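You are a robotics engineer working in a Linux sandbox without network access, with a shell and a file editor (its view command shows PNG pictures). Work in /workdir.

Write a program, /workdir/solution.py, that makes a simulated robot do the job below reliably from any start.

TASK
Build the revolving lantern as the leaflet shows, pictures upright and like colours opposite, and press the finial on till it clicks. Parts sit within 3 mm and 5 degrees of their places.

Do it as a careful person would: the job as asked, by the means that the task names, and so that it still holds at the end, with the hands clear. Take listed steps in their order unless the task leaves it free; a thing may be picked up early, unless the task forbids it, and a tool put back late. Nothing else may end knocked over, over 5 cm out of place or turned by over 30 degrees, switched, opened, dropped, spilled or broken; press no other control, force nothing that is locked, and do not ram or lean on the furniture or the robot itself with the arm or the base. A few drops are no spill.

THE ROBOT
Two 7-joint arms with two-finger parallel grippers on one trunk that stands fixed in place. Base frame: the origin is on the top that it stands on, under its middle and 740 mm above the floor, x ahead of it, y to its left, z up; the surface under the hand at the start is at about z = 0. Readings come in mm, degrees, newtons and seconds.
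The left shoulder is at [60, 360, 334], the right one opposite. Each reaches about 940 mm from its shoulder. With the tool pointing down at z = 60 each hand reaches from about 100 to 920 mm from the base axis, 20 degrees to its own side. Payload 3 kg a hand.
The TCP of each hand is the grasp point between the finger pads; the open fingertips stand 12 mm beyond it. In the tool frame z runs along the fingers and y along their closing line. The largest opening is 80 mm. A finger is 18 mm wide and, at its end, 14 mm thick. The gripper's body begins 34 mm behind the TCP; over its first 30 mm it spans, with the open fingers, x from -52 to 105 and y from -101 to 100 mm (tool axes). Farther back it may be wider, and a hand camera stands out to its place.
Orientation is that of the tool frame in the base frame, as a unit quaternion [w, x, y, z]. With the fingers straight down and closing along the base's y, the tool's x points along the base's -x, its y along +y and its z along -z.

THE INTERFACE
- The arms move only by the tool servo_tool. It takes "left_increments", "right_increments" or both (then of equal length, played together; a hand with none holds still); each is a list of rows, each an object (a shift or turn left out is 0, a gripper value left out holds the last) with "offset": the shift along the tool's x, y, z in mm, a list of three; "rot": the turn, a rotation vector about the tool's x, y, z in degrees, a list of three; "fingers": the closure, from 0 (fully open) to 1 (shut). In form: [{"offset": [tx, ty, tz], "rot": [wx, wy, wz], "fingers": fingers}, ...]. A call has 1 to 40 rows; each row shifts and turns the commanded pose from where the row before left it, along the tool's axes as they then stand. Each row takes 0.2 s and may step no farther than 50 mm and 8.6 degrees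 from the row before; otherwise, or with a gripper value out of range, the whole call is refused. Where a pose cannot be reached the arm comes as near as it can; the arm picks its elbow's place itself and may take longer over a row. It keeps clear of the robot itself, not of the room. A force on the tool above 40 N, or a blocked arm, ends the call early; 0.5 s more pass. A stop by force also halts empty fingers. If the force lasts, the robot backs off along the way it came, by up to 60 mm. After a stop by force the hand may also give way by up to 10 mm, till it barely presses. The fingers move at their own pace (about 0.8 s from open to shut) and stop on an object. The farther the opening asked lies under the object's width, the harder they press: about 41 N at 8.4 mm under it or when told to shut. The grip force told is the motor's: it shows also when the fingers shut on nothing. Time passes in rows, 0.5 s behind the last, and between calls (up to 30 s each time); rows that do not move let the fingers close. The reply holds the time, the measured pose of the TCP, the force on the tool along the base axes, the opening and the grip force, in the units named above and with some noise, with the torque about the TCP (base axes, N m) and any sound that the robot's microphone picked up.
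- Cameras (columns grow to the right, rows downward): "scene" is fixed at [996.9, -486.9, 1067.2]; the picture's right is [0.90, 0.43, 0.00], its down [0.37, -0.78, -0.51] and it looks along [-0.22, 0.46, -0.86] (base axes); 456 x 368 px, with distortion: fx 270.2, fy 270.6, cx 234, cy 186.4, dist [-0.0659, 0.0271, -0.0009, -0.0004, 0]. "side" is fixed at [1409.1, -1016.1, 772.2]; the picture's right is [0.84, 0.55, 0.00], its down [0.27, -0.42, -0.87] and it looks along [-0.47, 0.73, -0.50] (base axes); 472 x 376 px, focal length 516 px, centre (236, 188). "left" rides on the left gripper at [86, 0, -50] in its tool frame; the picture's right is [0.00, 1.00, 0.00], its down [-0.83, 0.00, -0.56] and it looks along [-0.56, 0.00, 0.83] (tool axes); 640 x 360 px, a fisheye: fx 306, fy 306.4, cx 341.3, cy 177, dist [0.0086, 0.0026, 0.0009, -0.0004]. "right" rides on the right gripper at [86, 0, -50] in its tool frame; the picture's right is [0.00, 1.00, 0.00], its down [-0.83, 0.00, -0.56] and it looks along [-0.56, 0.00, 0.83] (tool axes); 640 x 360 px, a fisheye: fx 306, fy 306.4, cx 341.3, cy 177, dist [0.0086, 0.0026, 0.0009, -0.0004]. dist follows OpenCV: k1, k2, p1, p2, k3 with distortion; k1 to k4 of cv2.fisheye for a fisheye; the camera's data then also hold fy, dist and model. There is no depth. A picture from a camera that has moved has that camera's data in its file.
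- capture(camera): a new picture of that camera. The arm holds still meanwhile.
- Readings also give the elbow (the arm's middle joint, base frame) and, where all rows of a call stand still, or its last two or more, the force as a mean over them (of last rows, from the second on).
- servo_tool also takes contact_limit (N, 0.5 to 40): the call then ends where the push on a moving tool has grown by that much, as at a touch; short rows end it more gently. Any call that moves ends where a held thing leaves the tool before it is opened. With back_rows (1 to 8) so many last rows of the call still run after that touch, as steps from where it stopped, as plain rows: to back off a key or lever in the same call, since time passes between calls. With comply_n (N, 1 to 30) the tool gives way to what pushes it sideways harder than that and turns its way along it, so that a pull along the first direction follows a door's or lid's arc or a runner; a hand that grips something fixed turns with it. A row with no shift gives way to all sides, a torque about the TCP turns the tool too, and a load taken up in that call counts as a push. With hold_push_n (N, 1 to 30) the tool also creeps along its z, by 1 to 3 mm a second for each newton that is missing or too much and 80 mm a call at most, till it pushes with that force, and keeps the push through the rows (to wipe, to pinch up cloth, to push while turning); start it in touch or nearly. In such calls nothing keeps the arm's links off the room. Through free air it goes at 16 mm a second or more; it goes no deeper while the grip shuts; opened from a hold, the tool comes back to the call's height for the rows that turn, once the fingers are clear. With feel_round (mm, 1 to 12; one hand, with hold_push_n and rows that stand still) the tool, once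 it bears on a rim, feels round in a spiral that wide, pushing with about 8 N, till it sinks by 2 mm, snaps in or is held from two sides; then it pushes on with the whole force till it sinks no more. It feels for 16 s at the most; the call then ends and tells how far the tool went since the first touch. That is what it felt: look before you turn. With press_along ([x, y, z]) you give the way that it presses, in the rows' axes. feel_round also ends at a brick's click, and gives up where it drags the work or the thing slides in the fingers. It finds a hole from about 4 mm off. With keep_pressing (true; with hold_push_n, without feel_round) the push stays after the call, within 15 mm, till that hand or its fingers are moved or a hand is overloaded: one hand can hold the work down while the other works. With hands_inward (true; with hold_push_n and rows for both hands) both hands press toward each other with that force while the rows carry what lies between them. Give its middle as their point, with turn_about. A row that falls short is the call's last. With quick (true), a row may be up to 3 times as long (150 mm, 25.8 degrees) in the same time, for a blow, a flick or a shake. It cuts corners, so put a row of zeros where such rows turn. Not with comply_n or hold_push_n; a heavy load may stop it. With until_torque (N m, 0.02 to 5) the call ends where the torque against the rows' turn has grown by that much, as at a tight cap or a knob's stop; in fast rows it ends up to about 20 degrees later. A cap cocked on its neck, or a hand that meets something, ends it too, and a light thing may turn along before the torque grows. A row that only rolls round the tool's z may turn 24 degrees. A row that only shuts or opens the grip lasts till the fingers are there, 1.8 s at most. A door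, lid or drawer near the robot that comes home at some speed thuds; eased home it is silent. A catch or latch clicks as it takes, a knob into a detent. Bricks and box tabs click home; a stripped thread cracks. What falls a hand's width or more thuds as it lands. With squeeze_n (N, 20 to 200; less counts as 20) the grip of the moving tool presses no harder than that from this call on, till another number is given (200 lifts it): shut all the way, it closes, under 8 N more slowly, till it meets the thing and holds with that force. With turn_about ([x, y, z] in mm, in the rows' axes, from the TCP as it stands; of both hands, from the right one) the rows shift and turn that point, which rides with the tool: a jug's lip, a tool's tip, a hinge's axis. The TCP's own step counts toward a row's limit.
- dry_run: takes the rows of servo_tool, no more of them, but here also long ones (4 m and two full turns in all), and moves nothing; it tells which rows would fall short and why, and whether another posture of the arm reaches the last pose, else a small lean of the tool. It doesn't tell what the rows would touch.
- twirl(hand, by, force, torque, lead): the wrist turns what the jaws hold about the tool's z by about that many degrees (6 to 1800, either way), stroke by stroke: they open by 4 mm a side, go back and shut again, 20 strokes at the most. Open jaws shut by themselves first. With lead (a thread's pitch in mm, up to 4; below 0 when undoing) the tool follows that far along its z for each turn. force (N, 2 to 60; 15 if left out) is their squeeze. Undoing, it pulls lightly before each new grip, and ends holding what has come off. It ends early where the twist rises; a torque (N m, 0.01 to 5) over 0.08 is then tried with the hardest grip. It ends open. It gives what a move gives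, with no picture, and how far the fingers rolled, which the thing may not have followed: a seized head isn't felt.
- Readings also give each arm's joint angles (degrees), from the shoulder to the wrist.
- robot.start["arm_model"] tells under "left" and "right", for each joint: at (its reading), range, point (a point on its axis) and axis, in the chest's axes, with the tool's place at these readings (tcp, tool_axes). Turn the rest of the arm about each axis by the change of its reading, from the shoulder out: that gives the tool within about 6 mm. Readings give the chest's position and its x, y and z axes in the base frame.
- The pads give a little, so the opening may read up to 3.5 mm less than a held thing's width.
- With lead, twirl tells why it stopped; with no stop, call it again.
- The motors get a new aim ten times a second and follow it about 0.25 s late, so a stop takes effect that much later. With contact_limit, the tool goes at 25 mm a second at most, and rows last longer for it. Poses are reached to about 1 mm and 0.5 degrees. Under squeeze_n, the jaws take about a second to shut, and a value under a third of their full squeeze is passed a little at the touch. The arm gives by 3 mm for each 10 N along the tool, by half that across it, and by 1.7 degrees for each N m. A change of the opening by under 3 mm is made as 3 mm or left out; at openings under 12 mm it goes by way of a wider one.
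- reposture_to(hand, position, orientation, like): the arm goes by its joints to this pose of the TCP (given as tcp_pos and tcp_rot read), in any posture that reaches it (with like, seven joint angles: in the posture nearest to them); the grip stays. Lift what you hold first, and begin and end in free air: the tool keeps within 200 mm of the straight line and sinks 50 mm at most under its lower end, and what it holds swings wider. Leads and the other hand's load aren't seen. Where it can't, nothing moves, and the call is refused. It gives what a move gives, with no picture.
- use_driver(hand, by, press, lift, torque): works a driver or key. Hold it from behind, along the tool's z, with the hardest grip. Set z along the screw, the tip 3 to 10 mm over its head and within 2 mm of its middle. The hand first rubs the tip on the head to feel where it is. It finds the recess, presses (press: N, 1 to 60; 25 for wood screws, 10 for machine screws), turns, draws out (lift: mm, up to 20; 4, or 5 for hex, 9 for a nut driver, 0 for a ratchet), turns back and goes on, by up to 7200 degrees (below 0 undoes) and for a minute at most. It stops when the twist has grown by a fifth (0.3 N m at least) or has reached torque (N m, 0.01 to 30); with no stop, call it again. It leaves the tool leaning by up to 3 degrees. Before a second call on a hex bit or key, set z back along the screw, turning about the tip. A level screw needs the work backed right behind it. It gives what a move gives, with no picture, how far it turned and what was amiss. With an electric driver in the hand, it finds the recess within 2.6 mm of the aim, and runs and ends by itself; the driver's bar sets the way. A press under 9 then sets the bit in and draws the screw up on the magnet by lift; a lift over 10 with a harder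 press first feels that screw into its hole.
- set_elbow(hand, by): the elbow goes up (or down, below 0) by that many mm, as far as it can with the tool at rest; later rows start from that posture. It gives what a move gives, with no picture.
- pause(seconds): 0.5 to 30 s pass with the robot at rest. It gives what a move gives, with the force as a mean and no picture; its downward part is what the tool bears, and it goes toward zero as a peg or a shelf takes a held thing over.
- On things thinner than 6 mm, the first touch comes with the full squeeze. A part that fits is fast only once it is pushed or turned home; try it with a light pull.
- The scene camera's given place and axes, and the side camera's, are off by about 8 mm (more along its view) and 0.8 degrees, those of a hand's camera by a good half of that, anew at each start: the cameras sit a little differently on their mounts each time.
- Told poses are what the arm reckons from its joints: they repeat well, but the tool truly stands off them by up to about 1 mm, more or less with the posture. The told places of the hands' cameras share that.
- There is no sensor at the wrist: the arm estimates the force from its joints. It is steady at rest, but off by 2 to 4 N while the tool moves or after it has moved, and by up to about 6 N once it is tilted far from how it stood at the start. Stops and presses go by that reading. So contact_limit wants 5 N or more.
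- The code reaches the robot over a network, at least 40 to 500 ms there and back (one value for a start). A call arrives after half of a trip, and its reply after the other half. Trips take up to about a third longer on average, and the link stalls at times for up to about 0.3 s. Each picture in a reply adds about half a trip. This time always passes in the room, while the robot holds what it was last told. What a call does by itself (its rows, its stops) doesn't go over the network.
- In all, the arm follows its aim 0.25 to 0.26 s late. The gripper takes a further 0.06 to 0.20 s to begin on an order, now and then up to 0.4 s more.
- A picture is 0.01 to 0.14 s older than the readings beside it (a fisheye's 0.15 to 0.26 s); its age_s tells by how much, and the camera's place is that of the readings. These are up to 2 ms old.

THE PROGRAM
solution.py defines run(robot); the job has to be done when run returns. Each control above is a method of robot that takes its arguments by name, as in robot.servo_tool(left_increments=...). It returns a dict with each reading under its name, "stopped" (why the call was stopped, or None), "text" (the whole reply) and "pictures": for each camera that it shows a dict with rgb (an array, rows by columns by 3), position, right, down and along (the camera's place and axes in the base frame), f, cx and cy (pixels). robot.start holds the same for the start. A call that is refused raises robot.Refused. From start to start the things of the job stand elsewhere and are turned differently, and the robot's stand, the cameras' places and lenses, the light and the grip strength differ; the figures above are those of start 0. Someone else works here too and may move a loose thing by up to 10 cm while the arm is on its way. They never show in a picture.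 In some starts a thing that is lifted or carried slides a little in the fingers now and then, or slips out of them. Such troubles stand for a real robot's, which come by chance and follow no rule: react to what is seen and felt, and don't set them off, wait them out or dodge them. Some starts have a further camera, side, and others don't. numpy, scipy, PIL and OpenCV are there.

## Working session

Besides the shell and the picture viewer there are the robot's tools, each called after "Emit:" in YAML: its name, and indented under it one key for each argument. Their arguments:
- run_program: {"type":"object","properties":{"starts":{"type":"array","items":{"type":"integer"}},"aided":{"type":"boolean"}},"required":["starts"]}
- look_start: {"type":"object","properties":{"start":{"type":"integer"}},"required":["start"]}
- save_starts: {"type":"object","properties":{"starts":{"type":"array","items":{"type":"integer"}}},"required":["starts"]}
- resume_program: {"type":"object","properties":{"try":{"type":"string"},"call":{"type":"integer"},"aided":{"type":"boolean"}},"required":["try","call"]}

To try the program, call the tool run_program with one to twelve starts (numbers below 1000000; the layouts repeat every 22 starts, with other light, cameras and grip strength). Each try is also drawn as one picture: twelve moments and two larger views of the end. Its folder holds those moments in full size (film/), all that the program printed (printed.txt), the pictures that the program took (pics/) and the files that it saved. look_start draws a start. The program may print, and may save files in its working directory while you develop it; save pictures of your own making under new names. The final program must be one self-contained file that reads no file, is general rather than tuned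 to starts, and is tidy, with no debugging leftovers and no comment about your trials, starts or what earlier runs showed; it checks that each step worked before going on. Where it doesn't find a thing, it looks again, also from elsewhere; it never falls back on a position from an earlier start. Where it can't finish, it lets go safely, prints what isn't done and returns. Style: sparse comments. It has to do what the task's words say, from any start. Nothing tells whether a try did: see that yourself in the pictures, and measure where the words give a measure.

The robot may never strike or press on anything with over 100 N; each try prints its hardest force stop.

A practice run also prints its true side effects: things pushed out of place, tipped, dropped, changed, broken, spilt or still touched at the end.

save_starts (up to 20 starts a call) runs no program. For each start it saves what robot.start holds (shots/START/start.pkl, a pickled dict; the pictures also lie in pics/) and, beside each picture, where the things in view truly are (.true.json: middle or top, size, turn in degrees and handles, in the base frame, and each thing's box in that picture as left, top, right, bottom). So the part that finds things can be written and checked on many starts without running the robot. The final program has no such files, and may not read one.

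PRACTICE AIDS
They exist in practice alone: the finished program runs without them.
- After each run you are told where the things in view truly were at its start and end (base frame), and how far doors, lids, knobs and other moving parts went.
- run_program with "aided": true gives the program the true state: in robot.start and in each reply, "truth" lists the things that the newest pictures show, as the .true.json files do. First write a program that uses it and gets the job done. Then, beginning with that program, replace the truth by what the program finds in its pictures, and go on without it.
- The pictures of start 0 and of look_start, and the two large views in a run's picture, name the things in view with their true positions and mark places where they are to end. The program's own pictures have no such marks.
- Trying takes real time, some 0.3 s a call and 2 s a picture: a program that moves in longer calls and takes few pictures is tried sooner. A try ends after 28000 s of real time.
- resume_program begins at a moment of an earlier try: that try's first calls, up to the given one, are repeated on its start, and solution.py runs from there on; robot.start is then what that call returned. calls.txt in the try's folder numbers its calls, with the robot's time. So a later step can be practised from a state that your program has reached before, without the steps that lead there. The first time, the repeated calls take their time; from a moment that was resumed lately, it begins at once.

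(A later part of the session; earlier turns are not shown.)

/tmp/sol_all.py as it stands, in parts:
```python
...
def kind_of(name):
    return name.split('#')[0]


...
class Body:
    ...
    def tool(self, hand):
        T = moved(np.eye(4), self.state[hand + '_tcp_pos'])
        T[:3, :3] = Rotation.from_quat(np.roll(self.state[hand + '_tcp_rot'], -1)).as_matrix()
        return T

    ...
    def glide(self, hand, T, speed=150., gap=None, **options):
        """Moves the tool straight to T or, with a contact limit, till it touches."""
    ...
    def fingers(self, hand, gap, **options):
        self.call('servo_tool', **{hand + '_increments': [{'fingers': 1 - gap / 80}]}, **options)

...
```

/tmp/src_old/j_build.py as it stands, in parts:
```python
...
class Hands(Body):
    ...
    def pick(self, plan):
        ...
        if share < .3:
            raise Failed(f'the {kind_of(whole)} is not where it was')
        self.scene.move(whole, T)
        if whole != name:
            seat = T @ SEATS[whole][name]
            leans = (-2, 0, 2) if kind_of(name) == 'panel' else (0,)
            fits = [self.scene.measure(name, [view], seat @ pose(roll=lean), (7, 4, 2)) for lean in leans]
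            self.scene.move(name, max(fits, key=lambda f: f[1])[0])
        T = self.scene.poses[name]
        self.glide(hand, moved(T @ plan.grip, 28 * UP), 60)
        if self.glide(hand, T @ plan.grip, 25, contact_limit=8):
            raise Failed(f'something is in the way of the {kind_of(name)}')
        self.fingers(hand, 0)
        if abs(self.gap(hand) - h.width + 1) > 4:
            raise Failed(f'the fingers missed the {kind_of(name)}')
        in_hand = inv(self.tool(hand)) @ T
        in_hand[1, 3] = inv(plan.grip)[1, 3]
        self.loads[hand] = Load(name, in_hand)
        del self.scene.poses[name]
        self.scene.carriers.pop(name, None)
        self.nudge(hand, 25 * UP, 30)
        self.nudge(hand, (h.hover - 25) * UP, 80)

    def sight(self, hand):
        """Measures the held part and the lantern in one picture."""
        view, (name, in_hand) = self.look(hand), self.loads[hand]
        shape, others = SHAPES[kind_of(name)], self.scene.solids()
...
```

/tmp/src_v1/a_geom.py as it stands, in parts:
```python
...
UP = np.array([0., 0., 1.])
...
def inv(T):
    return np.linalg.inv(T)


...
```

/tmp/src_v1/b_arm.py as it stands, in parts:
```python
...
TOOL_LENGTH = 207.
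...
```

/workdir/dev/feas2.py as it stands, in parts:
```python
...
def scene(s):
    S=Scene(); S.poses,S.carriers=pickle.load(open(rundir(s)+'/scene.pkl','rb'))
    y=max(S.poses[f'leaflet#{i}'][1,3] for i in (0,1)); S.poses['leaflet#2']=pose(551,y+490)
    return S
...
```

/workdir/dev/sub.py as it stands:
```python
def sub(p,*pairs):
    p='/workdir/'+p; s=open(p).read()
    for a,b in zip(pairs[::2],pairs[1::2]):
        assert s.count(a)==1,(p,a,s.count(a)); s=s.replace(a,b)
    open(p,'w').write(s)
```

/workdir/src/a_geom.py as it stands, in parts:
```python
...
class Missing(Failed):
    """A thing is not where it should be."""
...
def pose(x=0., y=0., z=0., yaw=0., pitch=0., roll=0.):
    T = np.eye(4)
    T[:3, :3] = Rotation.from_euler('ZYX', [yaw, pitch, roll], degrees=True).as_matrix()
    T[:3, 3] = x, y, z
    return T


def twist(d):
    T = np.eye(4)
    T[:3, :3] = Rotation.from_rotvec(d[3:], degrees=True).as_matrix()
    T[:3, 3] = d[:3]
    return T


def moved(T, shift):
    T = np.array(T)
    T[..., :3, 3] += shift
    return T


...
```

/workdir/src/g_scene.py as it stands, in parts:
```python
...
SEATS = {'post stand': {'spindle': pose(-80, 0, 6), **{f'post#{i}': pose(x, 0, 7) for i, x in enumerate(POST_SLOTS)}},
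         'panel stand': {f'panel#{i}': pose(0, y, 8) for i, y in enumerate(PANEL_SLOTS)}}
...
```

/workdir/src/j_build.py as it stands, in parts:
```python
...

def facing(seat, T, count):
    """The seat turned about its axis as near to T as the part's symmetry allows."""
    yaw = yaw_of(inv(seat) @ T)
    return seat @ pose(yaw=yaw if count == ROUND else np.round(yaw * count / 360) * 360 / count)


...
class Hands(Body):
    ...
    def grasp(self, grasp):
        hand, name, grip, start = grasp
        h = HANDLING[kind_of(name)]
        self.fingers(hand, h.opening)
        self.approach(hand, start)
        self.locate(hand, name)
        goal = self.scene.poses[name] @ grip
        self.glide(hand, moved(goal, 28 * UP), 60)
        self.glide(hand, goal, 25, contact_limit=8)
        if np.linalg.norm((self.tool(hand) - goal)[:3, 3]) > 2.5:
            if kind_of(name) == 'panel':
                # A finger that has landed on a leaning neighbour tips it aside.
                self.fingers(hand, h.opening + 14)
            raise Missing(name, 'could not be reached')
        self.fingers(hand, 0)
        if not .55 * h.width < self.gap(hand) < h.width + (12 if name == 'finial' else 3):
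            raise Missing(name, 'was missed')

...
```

```bash
cd /workdir; cat src/k_builder.py src/l_run.py
```

```text
# ---------------------------------------------------------------- choosing what to do

Reach = namedtuple('Reach', 'scores grips starts')
Plan = namedtuple('Plan', 'score grasp seat start hope')
GOOD = .1
STAND_PLAY = 41.


def merit(plans):
    return np.prod([plan.score + .01 * plan.hope for plan in plans])


def outlook(kind):
    """Upright grips on the middle are best; a camera that leans over the fingers sees less of what they hold."""
    lean, aside = HANDLING[kind].grips[:, 0, 2:].T
    sight = np.exp(-(lean / np.where(lean > 0, .6, 1.1))**2 - (aside / 50)**2)
    return .3 + .7 * sight / sight.max()


def slides(balls, shift, others, room):
    """Whether balls can be moved by shift while they keep that much room, or as much as they have now."""
    path = balls + np.linspace(0, 1, int(np.linalg.norm(shift) / 8) + 2)[:, None, None] * np.r_[shift, 0]
    gaps = clearances(others, path, 20).min(1)
    return gaps.min() > min(room, gaps[0] - .5)


class Planner(Hands):
    def __init__(self, robot):
        super().__init__(robot)
        self.homes, self.yellow = {}, set()
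        self.unlucky = []

    def parts(self, kind):
        return sorted(name for name in self.scene.poses if kind_of(name) == kind)

    def waiting(self, kind):
        return [name for name in self.parts(kind) if self.scene.carriers.get(name) != 'base']

    def finished(self, shift=0.):
        """The scene as it will be when only the finial is left, with the base shifted by so much."""
        scene = self.scene.copy()
        scene.move('base', moved(scene.poses['base'], shift))
        for kind, h in list(HANDLING.items())[:-1]:
            scene.poses.update(zip(self.parts(kind), level(scene.poses[h.support]) @ np.array(h.seats)))
        return scene

    def reach(self, hand, kind, poses, ways, solids, grips=None):
        """For a part at each pose and each grip: the score, the grip turned as is best, and the joints to start in."""
        h = HANDLING[kind]
        turned = turns(h.turns) @ h.grips[:, None] if grips is None else grips[:, None]
        tools = np.asarray(poses)[:, None, None] @ turned
        shape = tools.shape[:3]
        ways = [np.broadcast_to(np.reshape(way, (-1, 1, 1, 3)), shape + (3,)).reshape(-1, 3) for way in ways]
        scores, starts = rate(self.arms[hand], tools.reshape(-1, 4, 4), ways, h.opening, solids, self.joints(hand))
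        for side, q in self.unlucky:
            scores *= 1 - .7 * (side == hand) * np.exp(-dot(starts - q, starts - q) / .3)
        at = (*np.indices(shape[:2]), scores.reshape(shape).argmax(2))
        return Reach(scores.reshape(shape)[at], turned[at[1:]], starts.reshape(shape + (7,))[at])

    def seatings(self, kind, scene):
        h = HANDLING[kind]
        seats = level(scene.poses[h.support]) @ np.array(h.seats)
        return [self.reach(hand, kind, seats, [(h.entry + 30) * UP], self.obstacles(scene=scene)) for hand in HANDS]

    def plans(self, name, poses, scene, seatings, but=()):
        """The best plan for a part from each of the poses to each of its seats."""
        kind = kind_of(name)
        picks = [self.reach(hand, kind, poses, [HOVER * UP], self.obstacles([name, *but], scene)) for hand in HANDS]
        scores = np.stack([pick.scores[:, None] * place.scores for pick, place in zip(picks, seatings)], 2)
        scores *= outlook(kind)

        def best(i, seat):
            a, k = np.unravel_index(scores[i, seat].argmax(), scores.shape[2:])
            grasp = Grasp(HANDS[a], name, picks[a].grips[i, k], picks[a].starts[i, k])
            # It counts for a little if one end at least is within reach of a hand.
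            hope = (max(r.scores[i].max() for r in picks) + .1) * (max(r.scores[seat].max() for r in seatings) + .1)
            return Plan(scores[i, seat, a, k], grasp, seat, seatings[a].starts[seat, k], hope)

        return [[best(i, seat) for seat in range(scores.shape[1])] for i in range(len(poses))]

    def prospects(self, name, poses, scene):
        plans = self.plans(name, poses, scene, self.seatings(kind_of(name), scene))
        return np.array([row[0].score for row in plans])

    def assign(self, kind, scene, seatings, but=()):
        """Shares the free seats out among the waiting parts of a kind, with like colours opposite."""
        h, names = HANDLING[kind], self.waiting(kind)
        seats = (scene.poses[h.support] @ np.array(h.seats))[:, :3, 3]
        taken = {name: np.linalg.norm(seats - scene.poses[name][:3, 3], axis=1).argmin()
                 for name in self.parts(kind) if name not in names}
        table = [self.plans(name, [scene.poses[name]], scene, seatings, but)[0] for name in names]
        orders = itertools.permutations(set(range(len(seats))) - set(taken.values()))
        if kind == 'panel':
            orders = [order for order in orders if len({(seat + (name in self.yellow)) % 2 for name, seat in
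                                                        [*taken.items(), *zip(names, order)]}) == 1]
        return max(([row[seat] for row, seat in zip(table, order)] for order in orders), key=merit)

    def most_urgent(self, kind, plans):
        """The hardest of the good plans goes first, unless it gets easier once other parts are out of its way."""
        if max(plan.score for plan in plans) < GOOD:
            return max(plans, key=lambda plan: plan.score)
        alone = self.assign(kind, self.scene, self.seatings(kind, self.scene), self.waiting(kind))
        return min([(a.score**3 / plan.score**2, plan) for a, plan in zip(alone, plans) if plan.score >= GOOD],
                   key=lambda option: option[0])[1]

    def shifts(self, whole, kind):
        """What it would do for the parts of a kind to slide a stand or the base this way or that."""
        scene, movers = self.scene, [whole] + self.scene.riders(whole)
        T, seatings = scene.poses[whole], self.seatings(kind, scene)
        empty = [stand for stand in SEATS if not scene.riders(stand)]
        balls = cover([s for name in movers for s in solids_of(name, scene.poses[name])])
        # A panel would slide along its slot.
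        steps = grid([0], range(-80, 81, 8), [0]) if whole == 'panel stand' else grid(*[range(-72, 73, 18)] * 2, [0])
        for shift in steps @ T[:3, :3].T:
            if (np.linalg.norm((T - self.homes[whole])[:2, 3] + shift[:2]) < STAND_PLAY
                    and slides(balls, shift, scene.solids(movers + empty) + self.clutter, 4)):
                trial = scene.copy()
                trial.move(whole, moved(T, shift))
                plans = self.assign(kind, trial, self.seatings(kind, trial) if whole == 'base' else seatings)
                bump = 1 if slides(balls, shift, scene.solids(movers), 4) else .2
                yield merit(plans) * bump * np.exp(-np.linalg.norm(shift) / 100), whole, shift

    def handle(self, names, shift):
        """The best grasp on one of the parts by which to drag what they stand in, with its score."""
        scene, kind, best = self.scene, kind_of(names[0]), (0, None)
        h, whole = HANDLING[kind], scene.carriers[names[0]]
        movers = [whole] + scene.riders(whole)
        middle = np.mean([scene.poses[name][:3, 3] for name in movers], 0)
        for hand, name, counter in itertools.product(HANDS, names, (1, 0) if kind == 'post' else (0,)):
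            at, ways = [scene.poses[name]], [HOVER * UP, shift, shift + HOVER * UP]
            # A post is best turned as far as its hole allows, against the way that the whole would swing.
            swing = np.clip(np.cross(at[0][:3, 3] - middle, unit(shift))[2], -12, 12) * (kind == 'post')
            every = (pose(yaw=-swing * counter) @ turns(h.turns)[:, None] @ h.grips).reshape(-1, 4, 4)
            free = self.reach(hand, kind, at, ways[:1], self.obstacles([name]), every)
            pull = self.reach(hand, kind, at, ways, self.obstacles(movers), every)
            scores = np.minimum(free.scores, pull.scores)[0] * np.tile(outlook(kind), h.turns)
            scores /= 1 + (swing * (1 - counter) / 8)**2
            k = scores.argmax()
            if scores[k] > best[0]:
                best = scores[k], Grasp(hand, name, every[k], pull.starts[0, k])
        return best

    def holds_on_finial(self, poses, scene):
        """For each hand, the ways to take the lying finial from any side; held by its ends it may squirt out."""
        across = .15 + .85 * np.cos(np.radians(LYING_SIDES[:, 0]))**2
        found = [self.reach(hand, 'finial', poses, [HOVER * UP], self.obstacles(['finial'], scene), LYING_GRIPS)
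                 for hand in HANDS]
        return [(reach, reach.scores * across) for reach in found]

    def finial_in_reach(self, poses, scene):
        return np.max([scores.max(1) for _, scores in self.holds_on_finial(poses, scene)], 0)

    def strokes(self, name, worth):
        """Pushes that take a part to a better place: what each is worth, where the post starts, and its way."""
        T, others, found = self.scene.poses[name], self.scene.solids([name]) + self.clutter, []
        balls = cover(solids_of(name, T))
        middle = balls[0, :3] if name == 'finial' else T[:3, 3]
        for heading in range(0, 360, 15):
            along = pose(yaw=heading)[:3, 0]
            back = ((middle - balls[:, :3]) @ along + balls[:, 3]).max() + 13
            start = pose(*(middle - back * along)[:2], 2.5, heading)
            post = cover(solids_of('post', start))
            for length in (20, 35, 55, 80, 110):
                shift, way = length * along, (length + 5) * along
                if not (middle[0] + shift[0] < max(middle[0], 880) and clearances(others, post).min() > 4
                        and slides(balls, shift, others, 8) and slides(post, way, others, 4)):
                    break
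                found.append((moved(T, shift), np.exp(-length / 100), start, way))
        if not found:
            raise Failed(f'the {name} is hemmed in')
        ends, shortness, starts, ways = (np.array(x) for x in zip(*found))
        values = worth(ends)
        return values * (values > GOOD) * shortness, starts, ways

    def sweeps(self, hand, strokes):
        values, starts, ways = strokes
        reach = self.reach(hand, 'post', starts, [HOVER * UP, ways, ways + HOVER * UP], self.obstacles())
        return reach._replace(scores=reach.scores * values[:, None])


# ---------------------------------------------------------------- building

class Builder(Planner):
    def pull(self, grasp, shift):
        hand, whole = grasp.hand, self.scene.carriers[grasp.name]
        self.grasp(grasp)
        before = self.tool(hand)
        self.nudge(hand, shift, 20, contact_limit=10)
        self.scene.move(whole, moved(self.scene.poses[whole], (self.tool(hand) - before)[:3, 3] * [1, 1, 0]))
        self.fingers(hand, HANDLING[kind_of(grasp.name)].opening)
        self.nudge(hand, HOVER * UP, 60)
        self.locate(hand, grasp.name)

    def drag(self, kind, plans):
        """Slides a stand or the base a little, by a part in it, so that more parts of the kind can be built in."""
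        options = [option for whole in (kind + ' stand', 'base') for option in self.shifts(whole, kind)]
        for value, whole, shift in sorted(options, key=lambda option: -option[0]):
            if value < 2 * merit(plans):
                break
            names = [name for name in self.scene.riders(whole) if kind_of(name) == ('post' if whole == 'base' else kind)]
            score, grasp = self.handle(names, shift) if names else (0, None)
            if score > GOOD:
                log('DRAG', whole, grasp.name, grasp.hand, shift.round(), round(value, 3), round(merit(plans), 3), round(score, 2))  #DEV
                if whole == 'base' and self.bring_out_finial(shift):
                    return True
                self.pull(grasp, shift)
                if whole == 'base':
                    # A second grip sets the post square again.
                    self.pull(self.handle([grasp.name], 0 * UP)[1] or grasp, 0 * UP)
                return True
        return False

    def rake(self, name, worth):
        """Pushes a low part that the hands cannot get at, with a post, to a place of more worth."""
        posts = [post for post in self.parts('post') if len(self.waiting('panel')) == 4]
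        strokes, options = self.strokes(name, worth), [(0, None, None)]
        for hand in HANDS:
            sweeps = self.sweeps(hand, strokes).scores.max(0)
            for post in posts:
                pick = self.reach(hand, 'post', [self.scene.poses[post]], [HOVER * UP], self.obstacles([post]))
                scores = sweeps * pick.scores[0] * outlook('post')
                k = scores.argmax()
                options.append((scores[k], k, Grasp(hand, post, pick.grips[0, k], pick.starts[0, k])))
        score, k, grasp = max(options, key=lambda option: option[0])
        log('RAKE', name, score, grasp and grasp[:2], k)  #DEV
        if score < .01:
            return False
        hand = grasp.hand
        self.pick(grasp)
        for _ in range(4):
            sweeps = self.sweeps(hand, strokes)
            i = sweeps.scores[:, k].argmax()
            if not sweeps.scores[i, k]:
                break
            start = strokes[1][i] @ sweeps.grips[i, k]
            log('STROKE', strokes[0][i], sweeps.scores[i, k], strokes[1][i][:3, 3], strokes[2][i])  #DEV
            self.approach(hand, sweeps.starts[i, k])
            self.glide(hand, start, 25, contact_limit=6)
            self.nudge(hand, strokes[2][i], 15, contact_limit=8)
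            self.nudge(hand, -3 * unit(strokes[2][i]), 15)
            self.nudge(hand, HOVER * UP, 60)
            self.scene.move(name, moved(self.scene.poses[name], strokes[2][i] - 5 * unit(strokes[2][i])))
            self.seek(name, hand)
            if worth([self.scene.poses[name]])[0] > GOOD:
                break
            strokes = self.strokes(name, worth)
        self.put_back(hand)
        return True

    def regrip(self, hand):
        """Takes the spindle deeper, down to the palm, while the other hand holds it by its collar."""
        other, load, arm = OTHER[hand], self.loads[hand], self.arms[hand]
        tilt = np.degrees(np.arcsin(load.in_hand[0, 2]))
        self.fingers(other, 36)
        self.travel(hand, self.posture(hand, MEETING, -90, tilt, 0))
        self.travel(other, self.posture(other, MEETING - 140 * UP, 90, 95, 180))
        self.measure_load(hand, [self.look(hand, past_load=False)])
        T = self.held(hand) @ pose(yaw=-yaw_of(self.held(hand)) - 90 * arm.side)
        self.glide(other, T @ tool_pose((0, 0, 17), 0, 95, 180), 25, contact_limit=8)
        self.fingers(other, 0)
        log('NOTE helper', self.gap(other), self.force(other), self.force(hand))  #DEV
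        if 11 < self.gap(other) < 17:
            self.fingers(hand, 20)
            self.glide(hand, T @ tool_pose((0, 0, 56), 0), 25, contact_limit=8)
            self.nudge(hand, -18 * T[:3, 2], 5, contact_limit=5)
            self.fingers(hand, 0)
            log('NOTE deep', (inv(T) @ self.tool(hand))[:3, 3], self.force(other), self.force(hand))  #DEV
            self.loads[hand] = load._replace(in_hand=inv(self.tool(hand)) @ T)
        self.fingers(other, 36)
        self.nudge(other, -80 * UP, 60)
        self.park(other)
        seat, grip = level(self.scene.poses['light']) @ HANDLING['spindle'].seats[0], inv(self.loads[hand].in_hand)
        reach = self.reach(hand, 'spindle', [seat], [42 * UP], self.obstacles(), turns(ROUND) @ grip)
        log('NOTE onward', reach.scores.max().round(2))  #DEV
        if not reach.scores.any():
            raise Failed('the light is out of reach')
        return reach.starts[0, reach.scores.argmax()]

    def carry_finial(self, finished):
        """Lays the finial down where and how it can be taken for the last step."""
        T = self.scene.poses['finial']
        taken = self.scene.solids(['finial']) + self.clutter + solids_of('frame', self.homes['frame'])
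        spots = grid(range(550, 851, 30), range(-450, 451, 30), [10], [0])
        spots = spots[clearances(taken, spots) > 48]
        poses = np.array([pose(x, y) @ turn @ FINIAL_REST for x, y, _, _ in spots for turn in turns(ROUND)])
        values = self.prospects('finial', poses, finished).reshape(len(spots), ROUND)
        values = np.prod([np.roll(values, k, 1) for k in (-1, 0, 1)], 0).ravel()**(1 / 3)
        # Failing that, it goes where the other hand can take it over.
        shared = [self.reach(hand, 'finial', poses, [HOVER * UP], self.obstacles(['finial'], finished),
                             np.array([lying_grip(0, 0), lying_grip(180, 0)])).scores.max(1) for hand in HANDS]
        values = np.maximum(values, .3 * np.min(shared, 0) + .002)
        options = [(0, None, None, None)]
        for hand, (pick, scores) in zip(HANDS, self.holds_on_finial([T], self.scene)):
            ks = np.argsort(-scores[0])[:min(16, (scores > 0).sum())]
            if len(ks):
                put = self.reach(hand, 'finial', poses, [HOVER * UP], self.obstacles(['finial']), LYING_GRIPS[ks])
                total = values[:, None] * put.scores * scores[0, ks]**2
                i, j = np.unravel_index(total.argmax(), total.shape)
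                grasp = Grasp(hand, 'finial', LYING_GRIPS[ks[j]], pick.starts[0, ks[j]])
                options.append((total[i, j], grasp, poses[i], put.starts[i, j]))
                log('   carry option', hand, LYING_SIDES[ks[j]], scores[0, ks[j]], put.scores[i, j], values[i], poses[i][:2, 3], yaw_of(poses[i] @ inv(FINIAL_REST)))  #DEV
        score, grasp, spot, start = max(options, key=lambda option: option[0])
        if not score:
            return False
        self.pick(grasp)
        self.travel(grasp.hand, start)
        self.set_down(grasp.hand, spot)
        self.find_finial(grasp.hand)
        return True

    def find_finial(self, hand):
        """The finial may roll or turn as it is let go."""
        view, (x, y) = self.look(hand), self.scene.poses['finial'][:2, 3]
        maps = Maps([view], self.scene.solids(['finial']), (x - 70, x + 70), (y - 70, y + 70))
        if self.scene.find('finial', [view], maps) <= FOUND:
            raise Missing('finial')

    def bring_out_finial(self, shift=0.):
        """Fetches the finial early if it would be hard to get at once the lantern stands."""
        def now_and_later():
            return [self.finial_in_reach([self.scene.poses['finial']], scene)[0]
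                    for scene in (self.scene, self.finished(shift))]

        if max(now_and_later()) < 2.5 * GOOD:
            self.rake('finial', lambda poses: self.finial_in_reach(poses, self.scene) / 2.5)
        now, later = now_and_later()
        log('FINIAL', round(now, 2), round(later, 2))  #DEV
        return later < min(.6, .75 * now) and self.carry_finial(self.finished(shift))

    def make_room(self, kind, plans):
        if kind in ('post', 'panel'):
            return self.drag(kind, plans)
        if kind == 'finial':
            return self.carry_finial(self.scene)
        return kind in LOOSE and self.rake(kind, lambda poses: self.prospects(kind, poses, self.scene))

    def add(self, kind):
        """Builds in one part of that kind, after making room if need be."""
        for tries_left in (4, 3, 2, 1, 0):
            self.scene.straighten()
            plans = self.assign(kind, self.scene, self.seatings(kind, self.scene))
            log('PLANS', [(p.grasp.name, p.grasp.hand[0], p.seat, round(float(p.score), 2)) for p in plans])  #DEV
            if min(p.score for p in plans) > (GOOD if kind == 'light' else 2.5 * GOOD) or not tries_left or not self.make_room(kind, plans):
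                break
        plan = self.most_urgent(kind, plans)
        hand, h = plan.grasp.hand, HANDLING[kind]
        if not plan.score:
            raise Failed(f'the {kind} is out of reach')
        log('JOB', plan.grasp.name, hand, plan.seat, round(plan.score, 2), 'tilt', round(np.degrees(np.arcsin(-inv(plan.grasp.grip)[0, 2]))))  #DEV
        self.pick(plan.grasp)
        self.travel(hand, self.regrip(hand) if kind == 'spindle' else plan.start)
        self.insert(hand, h.support, h.seats[plan.seat])

    def recover(self, trouble):
        """Frees the hands, and looks for what went missing."""
        low = min(HANDS, key=lambda hand: self.tool(hand)[2, 3])
        if not self.loads[low]:
            self.fingers(low, min(self.gap(low) + 12, 80))
        self.nudge(low, np.clip(260 - self.tool(low)[2, 3], 0, 50) * UP, 40)
        if isinstance(trouble, Missing):
            self.seek(trouble.name, low)
            self.homes[trouble.name] = self.scene.poses[trouble.name]
        for hand in HANDS:
            if self.loads[hand]:
                self.put_back(hand)

    def persist(self, action, *arguments):
        trouble, self.unlucky = None, []
        for _ in range(6):
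            try:
                if trouble:
                    self.recover(trouble)
                if action == self.add and not self.waiting(*arguments):
                    return
                return action(*arguments)
            except Lost:
                raise
            except Failed as failure:
                log('TROUBLE', failure)  #DEV
                trouble = failure
                self.unlucky += self.aims.items()
        raise trouble

    def begin(self):
        views = self.get_bearings()
        self.homes = dict(self.scene.poses)
        self.yellow = set(sorted(self.parts('panel'), key=lambda panel: self.scene.yellowness(panel, views))[2:])

    def build(self):
        for kind in HANDLING:
            if kind != 'finial' and self.waiting(kind):
                self.persist(self.bring_out_finial)
            while self.waiting(kind):
                self.persist(self.add, kind)
                checkpoint(self, f'{kind}{len(self.waiting(kind))}')  #DEV

    def withdraw(self):
        """Sets down what the hands still hold, and takes them out of the way."""
        for hand in HANDS:
            for action in (self.put_back, self.lower, self.park):
                try:
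                    if self.loads[hand] or action == self.park:
                        action(hand)
                except Failed as failure:
                    print(failure)

    def lower(self, hand):
        self.nudge(hand, -self.tool(hand)[2, 3] * UP, 25, contact_limit=6)
        self.release(hand, self.held(hand))


def run(robot):
    builder = Builder(robot)
    try:
        builder.begin()
        builder.build()
        print('The lantern is built.')
    except Failed as failure:
        left = [kind for kind in HANDLING if builder.waiting(kind) or not builder.parts(kind)]
        print(f'Not finished, since {failure}. Not built in: {", ".join(left)}.')
    finally:
        builder.withdraw()
```

```bash
cd /workdir/dev; for f in build.py hooks.py x3.py res.py x7.py x6.py mock.py mk.sh ev.sh lg.sh fv.py t18.py sub.py load.py; do echo "=== $f"; cat $f; done
```

```text
=== build.py
import glob,sys,re
def text(files,final=False):
    out=''.join(open(f).read() for f in files)
    if final: out=''.join(l for l in out.splitlines(True) if not l.rstrip().endswith('#DEV'))
    return out
def load(*extra):
    import types
    m=types.ModuleType('sol'); src=text(sorted(glob.glob('/workdir/src/[a-x]_*.py'))+list(extra))
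    open('/tmp/sol_all.py','w').write(src)
    exec(compile(src,'/tmp/sol_all.py','exec'),m.__dict__); sys.modules['sol']=m
    return m
if __name__=='__main__':
    final='final' in sys.argv
    extra=[a for a in sys.argv[1:] if a.endswith('.py')]
    open('/workdir/solution.py','w').write(text(sorted(glob.glob('/workdir/src/[a-x]_*.py'))+extra,final))
=== hooks.py


import pickle, time, traceback, base64, zlib
np.set_printoptions(precision=2, suppress=True, linewidth=200)
VIEWS, FITS, NCALL, LAST = [], [], [0], [0]
def log(*a): print(*a, file=open('log.txt', 'a'))
def v6(T): return np.r_[T[:3, 3], rotvec(T[:3, :3])]
_call = Body.call
KNOWN = set()
def call(self, control, **kw):
    r = _call(self, control, **kw); NCALL[0] += 1; LAST[0] = NCALL[0]
    h = kw.get('hand') or ('left' if 'left_increments' in kw else 'right' if 'right_increments' in kw else getattr(self, 'lasthand', 'right'))
    self.lasthand = h
    o = {k: v for k, v in kw.items() if k not in ('hand', 'position', 'orientation', 'like', 'left_increments', 'right_increments', 'seconds')}
    extra = {k: v for k, v in self.state.items() if not k.startswith(('left_', 'right_', 'chest')) and 'joints allow' not in k and not k.startswith('stopped') and k not in ('time_s', 'text', 'stopped', 'pictures', 'truth', 'stops so far')}
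    log(f"  [{NCALL[0]} {self.state['time_s']}] {control[:5]} {h[0]} {o or ''} p{self.tool(h)[:3,3]} F{self.force(h)} M{np.array(self.state[h+'_moment'])} g{self.gap(h)} {(r or '')[:75]} {('EXTRA ' + str(extra)) if extra else ''}")
    if 'like' in kw and np.abs(np.array(kw['like']) - self.state[h + '_joint angles']).max() > 6: log('NOTE posture', (np.array(kw['like']) - self.state[h + '_joint angles']).round())
    print(NCALL[0], self.state['text'], file=open('text.txt', 'a'))
    return r
Body.call = call
_look = Body.look
def look(self, hand, *a, **k):
    v = _look(self, hand, *a, **k); NCALL[0] += 1; v.index = len(VIEWS); VIEWS.append(v); log(f'  view {v.index} {hand}'); return v
Body.look = look
_fit = fit
def fit(views, shape, T, spread, others, pivot=None, *a, **k):
    kind = ([n for n, s in [*SHAPES.items(), *LOOKS.items()] if s is shape] + ['lantern'])[0]
    X, share = _fit(views, shape, T, spread, others, pivot, *a, **k)
    if len(views) < 10 and all(hasattr(v, 'index') for v in views) and (kind != 'leaflet'):
        P = T if pivot is None else pivot
        FITS.append(([v.index for v in views], kind, T, X, share, others, spread, pivot, [tuple(s) for s in shape]))
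        log(f'  fit {len(FITS)-1} {kind} v{[v.index for v in views]} share {share:.2f} d{v6(inv(P) @ X @ inv(T) @ P)} at {X[:3,3]} yaw {yaw_of(X):.1f} lean {lean_of(X):.1f}')
    return X, share
def checkpoint(self, tag):
    d = {k: v for k, v in self.__dict__.items() if k not in ('robot', 'state', 'arms', 'scene')}
    d['loads'] = {h: l and tuple(l) for h, l in self.loads.items()}; d['clutter'] = [tuple(c) for c in self.clutter]
    pickle.dump((d, self.scene.__dict__, LAST[0]), open(f'cp_{tag}.pkl', 'wb')); log(f'== {tag} call {LAST[0]} t {self.state["time_s"]}')
def restore(self, blob):
    d, sc, NCALL[0] = pickle.loads(zlib.decompress(base64.b64decode(blob)))
    self.__dict__.update(d); self.scene.__dict__.update(sc); self.loads = {h: l and Load(*l) for h, l in d['loads'].items()}
    self.clutter = [Solid(*c) for c in self.clutter]
def dump():
    vs = [dict({k: x for k, x in v.__dict__.items() if k not in ('maps', 'image', 'fingers')}, fingers=[tuple(s) for s in v.fingers], grey=np.median((v.rgb / (v.image + 1e-6)).reshape(-1, 3)[::7], 0)) for v in VIEWS]
    fs = [f[:5] + ([tuple(s) for s in f[5]],) + f[6:] for f in FITS]
    pickle.dump((vs, fs), open('fits.pkl', 'wb'))
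=== x3.py
_begin, _run = Builder.begin, run
def begin(self):
    if 'BLOB' in globals(): restore(self, BLOB)
    else:
        _begin(self); checkpoint(self, 'survey')
        log('SCENE', {n: (T[:3, 3].round(1).tolist(), round(yaw_of(T), 1)) for n, T in self.scene.poses.items()}, self.yellow)
Builder.begin = begin
def run(robot):
    try: _run(robot)
    except Exception:
        log(traceback.format_exc()); print('EXC', traceback.format_exc()[-300:])
    dump()
=== res.py
# usage: res.py RUN TAG xfile [call]  -> solution.py that restores the checkpoint
import sys,pickle,zlib,base64,build,glob
run,tag,x=sys.argv[1:4]
d,sc,n=pickle.load(open(f'/workdir/runs/{run}/cp_{tag}.pkl','rb'))
if len(sys.argv)>4: n=int(sys.argv[4])
blob=base64.b64encode(zlib.compress(pickle.dumps((d,sc,n)))).decode()
open('/workdir/solution.py','w').write(build.text(sorted(glob.glob('/workdir/src/[a-x]_*.py'))+['/workdir/dev/hooks.py','/workdir/dev/'+x])+f'\nBLOB = {blob!r}\n')
print('try',run,'call',n)
=== x7.py
def run(robot):
    b=Builder(robot); restore(b,BLOB); h='right'
    S=pose(618.9,-152.8,24.); T0=b.tool(h); rnd=np.random.default_rng(1)
    def there(tag):
        v=b.look(h,settle=False); X,s=_fit([v],LOOKS['spindle'],S,[1,1,1,1.5,1.5,0],b.scene.solids(['spindle']),None,(5,3,2))
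        print(tag,round(s,2),round(lean_of(X),1),b.force(h)[2],end=' | '); return s>.25
    try:
        for i in range(30):
            b.nudge(h,-2.5*UP,50,gap=14); b.call('pause',seconds=1)
            if not there('open'): break
            b.nudge(h,7*UP,2)
            if not there('eased'): break
            b.fingers(h,26)
            b.nudge(h,45*UP,60)
            if not there('up'): break
            print()
            b.glide(h,moved(T0,6*UP),40,gap=20); b.nudge(h,-14*UP,5,contact_limit=5); b.fingers(h,0)
            b.nudge(h,6*UP,15); d=np.r_[rnd.normal(0,.6,2),0]
            if b.glide(h,moved(T0,d-3*UP),15,contact_limit=7): b.nudge(h,-1.5*UP,10)
            print(i,(b.tool(h)-T0)[:3,3].round(1),b.force(h),end=' ')
    finally: dump()
=== x6.py


class Spy:
    def __init__(self, robot): self._r, self._last = robot, {}
    def __getattr__(self, k):
        a = getattr(self._r, k)
        if k != 'capture': return a
        def f(**kw):
            r = a(**kw); t = r.get('truth') or []
            base = [x for x in t if x['name'] == 'lantern base']
            if base:
                b = base[0]; c = np.array(b['centre'], float); out = []
                for x in t:
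                    d = pose(yaw=-b['yaw'])[:3, :3] @ (np.array(x['centre']) - c)
                    if 'post' in x['name'] and np.hypot(*d[:2]) < 85 and x['centre'][2] < 80:
                        out.append((int(d[0] > 0) * 2 + int(d[1] > 0), f"{(x['yaw'] - b['yaw'] + 45) % 90 - 45:+.0f}/{x.get('tilt', 0)}"))
                s = f"base {b['centre'][:2]} {b['yaw']} " + ' '.join(f'{i}:{y}' for i, y in sorted(out))
                if s != self._last: log('TRUTH', s); self._last = s
            return r
        return f
_run6 = run
def run(robot): _run6(Spy(robot))
=== mock.py
# kinematic dry run of the whole plan, no pictures
import build,sys
build.load('/workdir/dev/hooks.py')
from data import *
import sol,time
from feas2 import scene
LOG=[]
sol.log=lambda *a: LOG.append(' '.join(map(str,a)))
sol.checkpoint=lambda *a: None
def clutter(s):
    fn=rundir(s)+'/clutter.pkl'
    if not os.path.exists(fn): pickle.dump([tuple(c) for c in Maps(survey(s),scene(s).solids(),(500,920),(-560,560)).clutter()],open(fn,'wb'))
    return [Solid(*c) for c in pickle.load(open(fn,'rb'))]
class Rob:
    class Refused(Exception): pass
class Mock(Builder):
    def __init__(self,s):
        r=Rob(); r.start=pickle.load(open(f'/workdir/shots/{s%22}/start.pkl','rb')); super().__init__(r); self.scene=scene(s%22)
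        if s>=22:
            g=np.random.default_rng(s)
            for _ in range(200):
                n=LOOSE[g.integers(8)]; d=np.r_[g.uniform(-70,70,2),0]; T=moved(self.scene.poses[n],d)
                b=cover(solids_of(n,T))
                if 480<b[:,0].min() and b[:,0].max()<925 and clearances(self.scene.solids([n]+self.scene.riders(n)),b).min()>12: self.scene.move(n,T); LOG.append(f'MOVED {n} {d}'); break
        self.q={h:self.posture(h,*PARKING) for h in HANDS}; self.g=dict.fromkeys(HANDS,80.); self.homes=dict(self.scene.poses)
        P=sorted(self.parts('panel'),key=lambda n:self.scene.poses[n][0,3]); self.yellow={P[1],P[3]}; self.n=0; self.clutter=clutter(s%22); self.room=(99,)
    def tool(self,h): return self.arms[h].frames(self.q[h])[0,7]
    def joints(self,h): return self.q[h]
    def gap(self,h): return self.g[h]
    def call(self,control,**k):
        self.n+=1
        if control=='reposture_to': self.q[k['hand']]=self.arms[k['hand']].from_readings(k['like'])
    def glide(self,h,T,*a,**k):
        self.n+=1; q=self.arms[h].follow(self.q[h][None],T[None],6)[0]
        if np.isnan(q[0]): LOG.append(f'SHORTFALL {h} {T[:3,3]}'); raise Failed('falls short')
        self.q[h]=q; c=clearances(self.scene.solids(),self.arms[h].balls(q)).min(); self.room=min(self.room,(round(float(c)),LOG[-1][:18]))
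    def fingers(self,h,g,**k): self.g[h]=g or (14 if self.loads[OTHER[h]] else HANDLING[kind_of(self.target)].width)
    def grasp(self,g): self.target=g.name; super().grasp(g)
    def locate(self,*a): pass
    def look(self,*a,**k): pass
    def measure_load(self,*a): pass
    def force(self,h): return 0
    def seek(self,*a): pass
    def check(self,*a): pass
    def find_finial(self,*a): pass
    def press(self,*a): self.clicked=True
    def sight(self,h,*a,**k): return self.loads[h[0]].in_hand
if __name__=='__main__':
  for s in map(int,sys.argv[1:]):
    LOG.clear(); b=Mock(s); t=time.time(); end='ok'
    try: b.build(); b.withdraw()
    except Failed as e: end=f'FAILED {e}'
    open(f'/tmp/mock{s}.txt','w').write('\n'.join(LOG))
    out=[]
    for l in LOG:
        w=l.split()
        if w[0]=='JOB': out.append(f'{w[1][:2]}{w[2][0]}{w[6]}:{w[4].lstrip("0")}')
        elif w[0] in('DRAG','STROKE','TROUBLE','SHORTFALL','MOVED'): out.append('<'+' '.join(w if w[0]!='STROKE' else [w[0],w[2][:4]]+w[-4:])[:60]+'>')
        elif w[0]=='RAKE': out.append(f'<RAKE {w[1]} {float(w[2]):.2f}>')
        elif w[:2]==['NOTE','witness']: out.append('w'+w[2].lstrip('0'))
        elif w[0]=='ROUTE' and (w[2]!='25' or int(w[3])>3): out.append(f'[m{w[2]}/{w[3]}]')
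        elif w[0]=='carry': out.append(f'<c{w[2][0]}{w[3]}>')
        elif w[0]=='FINIAL': out.append(f'F{w[1][1:]}/{w[2][1:]}')
    print(s,end,b.room,f'{time.time()-t:.0f}s',' '.join(out),flush=True)
=== mk.sh
#!/bin/bash
export OMP_NUM_THREADS=1 OPENBLAS_NUM_THREADS=1; cd /workdir/dev; a=(); b=(); i=0
for s in "$@"; do if (( i++ % 2 )); then b+=($s); else a+=($s); fi; done
python mock.py ${a[@]} > /tmp/a.txt 2>&1 & sleep 2; python mock.py ${b[@]} > /tmp/b.txt 2>&1; wait; cat /tmp/a.txt /tmp/b.txt | sort -n -s
=== ev.sh
#!/bin/bash
# events of runs, compact
for r in "$@"; do echo "#### $r"; python - "$r" <<'PY'
import sys,re
out=[]
for i,l in enumerate(open(f'/workdir/runs/{sys.argv[1]}/log.txt'),1):
    w=l.split()
    if not w: continue
    if w[0]=='JOB': out.append(f'\n{i}:{w[1]} {w[2][0]}{w[3]} s{w[4]} t{w[6]}')
    elif w[0]=='SHORT': out.append(f'S{float(w[2]):.1f}')
    elif w[0]=='CHECK': out.append('C'+w[1]+re.sub(r'\s+',' ',l[l.index('['):l.index(']')+1]))
    elif w[0]=='NOTE' and w[1] in('witness','refused'): out.append(w[1][0]+w[2])
    elif w[0]=='PUSHED': out.append(f'P{float(w[2]):.1f}')
    elif w[0] in('TROUBLE','DRAG','RAKE','STROKE','Traceback','NOTE'): out.append(f'<{i}:'+' '.join(w)[:75]+'>')
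    elif w[0]=='ROUTE' and w[2]!='25': out.append(f'[m{w[2]}/{w[3]}]')
    elif w[0]=='carry': out.append(f'<{i}:carry>')
    elif 'EXTRA' in l and 'stopped in' not in l: out.append(f'<{i}:'+l.split('EXTRA')[1].strip()[:60]+'>')
print(' '.join(out))
PY
done
=== lg.sh
#!/bin/bash
# short log: no pauses/repos/plain servos
sed -n "${2:-1,\$}p" /workdir/runs/$1/log.txt | grep -v -E "\] (pause|repos)|^  view|servo .  p" | sed -e 's/the force on the tool changed.*//' -e "s/'contact_limit'/cl/" | cut -c1-190
=== fv.py
import build,sys
build.load()
from load import *
from meas import sheet
def draw(v,kind,T,others,scale=3,pad=30,reach=3,full=False,raw=False):
    im=cv2.resize(v.rgb[:,:,::-1],None,fx=scale,fy=scale,interpolation=cv2.INTER_CUBIC)
    P,px,n,pa=visible_outline(v,placed(T,LOOKS[kind] if isinstance(kind,str) else [Solid(*s) for s in kind]),others)
    if len(P) and not raw:
        off,sure=trace(v,px,n,pa,reach)
        for p,o,s in zip(px,off,sure):
            c=(0,255,0) if s>.4 and abs(o)<1 else (0,255,255) if s>.4 else (255,0,255)
            cv2.circle(im,tuple(np.rint(((p+.5)*scale-.5)*4).astype(int)),4,c,-1,cv2.LINE_AA,2)
    if not full:
        if not len(P): px=v.project(T[:3,3])[None]
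        a=np.maximum(px.min(0)-pad,0)*scale; b=(px.max(0)+pad)*scale
        im=im[int(a[1]):int(b[1]),int(a[0]):int(b[0])]
    return np.ascontiguousarray(im[::-1,::-1])
if __name__=='__main__':
    V,F=load(sys.argv[1]); ims=[]; scale=3
    for a in sys.argv[2:]:
        if a[0]=='x': scale=float(a[1:]); continue
        if a[0]=='v': im=np.ascontiguousarray(cv2.resize(V[int(a[1:])].rgb[::-1,::-1,::-1],None,fx=scale,fy=scale,interpolation=cv2.INTER_CUBIC))
        else:
            f=F[int(a.rstrip('ro'))]; im=draw(V[f[0][0 if 'o' in a else -1]],f[1] if f[1] in SHAPES else f[8],f[3],f[5],scale,raw=a[-1]=='r')
        cv2.putText(im,a,(3,14),0,.5,(255,0,0),2); ims.append(im)
    sheet(ims,W=1600)
=== t18.py
import build,sys
build.load()
from load import *
from meas import sheet
V,F=load(sys.argv[1]); c=np.array(eval(sys.argv[2]),float); ims=[]
for a in sys.argv[3:]:
    v=V[int(a)]; p=v.project(c); r=int(62*306/np.linalg.norm(c-v.eye))
    im=cv2.getRectSubPix(v.rgb,(2*r,2*r),tuple(map(float,p)))[::-1,::-1,::-1]
    im=np.ascontiguousarray(cv2.resize(im,(500,500),interpolation=cv2.INTER_CUBIC)); cv2.putText(im,a,(3,14),0,.5,(255,0,0),2); ims.append(im)
sheet(ims,W=1520)
=== sub.py
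def sub(p,*pairs):
    p='/workdir/'+p; s=open(p).read()
    for a,b in zip(pairs[::2],pairs[1::2]):
        assert s.count(a)==1,(p,a,s.count(a)); s=s.replace(a,b)
    open(p,'w').write(s)
=== load.py
import pickle,numpy as np,cv2
from sol import *
def load(run):
    vs,fs=pickle.load(open(f'/workdir/runs/{run}/fits.pkl','rb')); V=[]
    for d in vs:
        v=View.__new__(View); v.__dict__.update(d); v.fingers=[Solid(*s) for s in d['fingers']]; v.maps={}; v.slack=0.
        v.image=cv2.GaussianBlur((v.rgb/d['grey']).astype(np.float32),(0,0),.6); V.append(v)
    F=[f[:5]+([Solid(*s) for s in f[5]],)+f[6:] for f in fs]
    return {v.index:v for v in V},F
```

```bash
cd /workdir; python dev/build.py final; grep -l "slipped out" runs/*/log.txt runs/*/printed.txt 2>/dev/null | sed 's/\/[a-z]*.txt//' | sort -u; for f in $(grep -l "slipped out" runs/*/log.txt); do echo "## $f"; n=$(grep -n "slipped out" $f | head -1 | cut -d: -f1); grep -n JOB $f | awk -F: -v n=$n '$1<n' | tail -1; sed -n "$((n-4)),$((n))p" $f | cut -c1-200; done
```

```text
runs/019_start2
runs/026_start43
runs/047_start55
runs/048_start59
runs/048_start67
runs/048_start77
## runs/019_start2/log.txt
45:JOB light right 0 0.57 tilt -30
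  [51 94.8] servo r  p[846.4 -46.1  81.2] F[-0.2 -1.4 -1.1] M[ 0.1  -0.09  0.  ] g38.4  
  [52 95.9] repos r  p[825.1 -52.9 103.9] F[-0.4 -2.  -1.8] M[ 0.29 -0.15  0.03] g38.4  
  [53 98.5] repos r  p[697.1 -79.7  99.3] F[-1.  -2.3 -0.5] M[ 0.23 -0.15  0.03] g38.4  
  [54 99.8] repos r  p[687.1 -77.5  73. ] F[-1.1 -1.  -0.5] M[ 0.12 -0.17  0.04] g0.0 stopped (right hand): the held thing left the tool; the commanded pose is n 
TROUBLE the light slipped out of the fingers
## runs/026_start43/log.txt
77:JOB light left 0 0.41 tilt -30
  fit 12 light v[13, 14] share 0.85 d[-1.95 -0.21  3.5  -0.    2.72 -0.  ] at [728.9    5.78  51.74] yaw 36.4 lean 2.8
  fit 13 light v[13, 14] share 0.86 d[-3.71 -0.19  7.   -0.    2.78 -0.  ] at [728.96   5.77  51.82] yaw 36.4 lean 2.9
  fit 14 light v[13, 14] share 0.30 d[-5.38  0.45  8.88  0.   -1.02  0.  ] at [727.7    4.99  53.32] yaw 36.4 lean 0.9
  [73 142.2] servo l  p[726.7   4.5  52.6] F[-1.2  2.3  0.9] M[-0.48  0.   -0.11] g0.0 stopped in row 3 (left hand): the held thing left the tool; the commanded p 
TROUBLE the light slipped out of the fingers
## runs/047_start55/log.txt
1748:JOB finial right 0 0.59 tilt 70
ROUTE right 25 3
  [668 1018.5] repos r  p[ 768.7 -204.   128.1] F[-0.5 -1.2  0.3] M[ 0.08 -0.03  0.22] g19.4  
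  [669 1020.1] repos r  p[ 761.9 -176.3  143.8] F[-0.5 -0.4  0.5] M[0.14 0.05 0.21] g0.0 stopped (right hand): the held thing left the tool; the commanded pose is n EXTRA {'heard': 'thud'}
NOTE posture [ -0.  -1.   1.   1.   5.   3. -24.]
TROUBLE the finial slipped out of the fingers
## runs/048_start59/log.txt
  [71 128.3] servo r  p[817.6 -65.   75.5] F[0.4 0.4 0. ] M[-0.03  0.06  0.12] g19.5  
ROUTE right 25 3
  [72 129.6] repos r  p[806.8 -62.4 119. ] F[0.1 0.1 0.2] M[-0.07  0.14  0.01] g19.5  
  [73 131.7] repos r  p[ 786.  -119.2  106.8] F[-1.6  1.  -0.1] M[-0.05 -0.13  0.06] g0.0 stopped (right hand): the held thing left the tool; the commanded pose is n 
TROUBLE the finial slipped out of the fingers
## runs/048_start67/log.txt
926:JOB panel#0 left 2 0.72 tilt 25
  [384 586.5] servo l  p[850.1 418.3 171.1] F[1.  0.6 0.1] M[-0.13  0.07  0.02] g4.0  
ROUTE left 25 3
  [385 588.0] repos l  p[862.2 426.9 221.9] F[ 1.1  1.3 -0.3] M[-0.13  0.04 -0.06] g4.0  
  [386 589.7] repos l  p[803.6  65.8 307.4] F[-2.1 -5.1  1.7] M[0.3  0.08 0.03] g0.0 stopped (left hand): the held thing left the tool; the commanded pose is no EXTRA {'heard': 'thud'}
TROUBLE the panel slipped out of the fingers
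## runs/048_start77/log.txt
762:JOB post#1 left 2 0.89 tilt 10
  [327 488.8] servo l {'contact_limit': 8} p[768.4 234.2 118. ] F[-1.4 -0.8  1.7] M[ 0.13 -0.27  0.17] g30.0  
  [328 490.0] servo l  p[768.2 234.3 117.9] F[-1.4 -0.7  1.7] M[ 0.23 -0.32  0.12] g16.0  
  [329 491.6] servo l  p[768.2 234.  142.7] F[-0.4 -1.3  1.4] M[ 0.23 -0.19 -0.1 ] g16.0  
  [330 492.8] servo l  p[768.7 233.6 177.3] F[-1.  -1.7  0.5] M[ 0.17 -0.16 -0.03] g0.0 stopped in row 3 (left hand): the held thing left the tool; the commanded p 
TROUBLE the post slipped out of the fingers
```

```bash
cd /workdir/dev; python - <<'E'
from sub import sub
sub('src/j_build.py',
'''        goal = self.scene.poses[name] @ grip
        self.glide(hand, moved(goal, 28 * UP), 60)
        self.glide(hand, goal, 25, contact_limit=8)
        if np.linalg.norm((self.tool(hand) - goal)[:3, 3]) > 2.5:
            if kind_of(name) == 'panel':
                # A finger that has landed on a leaning neighbour tips it aside.
                self.fingers(hand, h.opening + 14)
            raise Missing(name, 'could not be reached')
        self.fingers(hand, 0)
''',
'''        T = self.scene.poses[name]
        goal, leaning = T @ grip, self.scene.carriers.get(name) == 'panel stand'
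        if leaning:
            slot = self.scene.poses['panel stand'] @ SEATS['panel stand'][name]
            T = slot @ pose((inv(slot) @ T)[0, 3])
            goal = swung(T @ grip, goal[:3, 3])
        self.glide(hand, moved(goal, 28 * UP), 60)
        self.glide(hand, goal, 25, contact_limit=8)
        if np.linalg.norm((self.tool(hand) - goal)[:3, 3]) > 2.5:
            if leaning:
                # A finger that has landed on a neighbour tips it aside.
                self.fingers(hand, h.opening + 14)
            raise Missing(name, 'could not be reached')
        if leaning:
            self.glide(hand, T @ grip, 20)
            self.scene.poses[name] = T
        self.fingers(hand, 0)
''',
'''def facing(''','''def swung(tool, point):
    """The tool turned about the wrist till it is at a point close by."""
    shift = point - tool[:3, 3]
    return moved(tool, shift) @ twist(np.r_[0, 0, 0, np.degrees(np.cross(UP, shift @ tool[:3, :3])) / TOOL_LENGTH])


def facing(''')
E
ls ../runs/048_start46/; grep -E "^==|JOB|SCENE" ../runs/048_start46/log.txt | cut -c1-900; cat ../runs/048_start46/printed.txt | head -30; ls ../runs/048_start46/film
```

```text
calls.txt
cp_drum0.pkl
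cp_finial0.pkl
cp_frame0.pkl
cp_light0.pkl
cp_panel0.pkl
cp_panel1.pkl
cp_panel2.pkl
cp_panel3.pkl
cp_post0.pkl
cp_post1.pkl
cp_post2.pkl
cp_post3.pkl
cp_roof0.pkl
cp_spindle0.pkl
cp_survey.pkl
film
film.png
fits.pkl
log.txt
pics
printed.txt
solution.py
text.txt
== survey call 57 t 91.3
SCENE {'leaflet#0': ([542.2, -459.2, 0.0], np.float64(1.4)), 'leaflet#1': ([558.1, 280.4, 0.0], np.float64(179.9)), 'base': ([685.9, -79.0, -0.0], np.float64(5.7)), 'frame': ([812.7, -462.9, 7.4], np.float64(1.5)), 'roof': ([792.3, -278.7, 0.0], np.float64(14.5)), 'spindle': ([727.0, 47.6, 6.0], np.float64(97.4)), 'post#0': ([721.8, 87.3, 7.0], np.float64(97.4)), 'post#1': ([716.7, 127.0, 7.0], np.float64(97.4)), 'post#2': ([711.6, 166.6, 7.0], np.float64(97.4)), 'post#3': ([706.4, 206.3, 7.0], np.float64(97.4)), 'post stand': ([716.7, 127.0, -0.0], np.float64(97.4)), 'panel#0': ([859.1, 366.7, 8.0], np.float64(120.5)), 'panel#1': ([827.2, 347.9, 8.0], np.float64(120.5)), 'panel#2': ([795.3, 329.1, 8.0], np.float64(120.5)), 'panel#3': ([763.5, 310.3, 8.0], np.float64(120.5)), 'panel stand': ([811.3, 338.5, -0.0], np.float64(120.5)), 'drum': ([867.8, 44.8, 0.0], np.float64(0.0)), 'light':
JOB light right 0 0.57 tilt 20
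== light0 call 108 t 187.7
JOB spindle right 0 0.82 tilt 30
== spindle0 call 162 t 278.7
JOB drum left 0 0.5 tilt 30
== drum0 call 197 t 333.9
JOB post#0 right 3 0.72 tilt 30
== post3 call 242 t 408.2
JOB post#2 left 2 0.82 tilt 5
== post2 call 277 t 462.5
JOB post#3 left 1 0.82 tilt 15
== post1 call 311 t 512.7
JOB post#1 left 0 0.92 tilt 5
== post0 call 341 t 555.5
JOB panel#1 left 3 0.82 tilt 20
== panel3 call 374 t 613.5
JOB panel#0 left 2 0.86 tilt 15
== panel2 call 408 t 671.8
JOB panel#3 left 1 0.84 tilt -5
== panel1 call 442 t 729.3
JOB panel#2 left 0 0.91 tilt -5
== panel0 call 476 t 788.2
JOB frame right 0 0.95 tilt 0
== frame0 call 510 t 842.1
JOB roof right 0 0.97 tilt 0
== roof0 call 546 t 901.6
JOB finial right 0 0.79 tilt 65
== finial0 call 611 t 1007.4
The lantern is built.
00_0s.png
01_36s.png
02_73s.png
03_128s.png
04_182s.png
05_254s.png
06_352s.png
07_482s.png
08_663s.png
09_779s.png
10_910s.png
11_1020s.png
```

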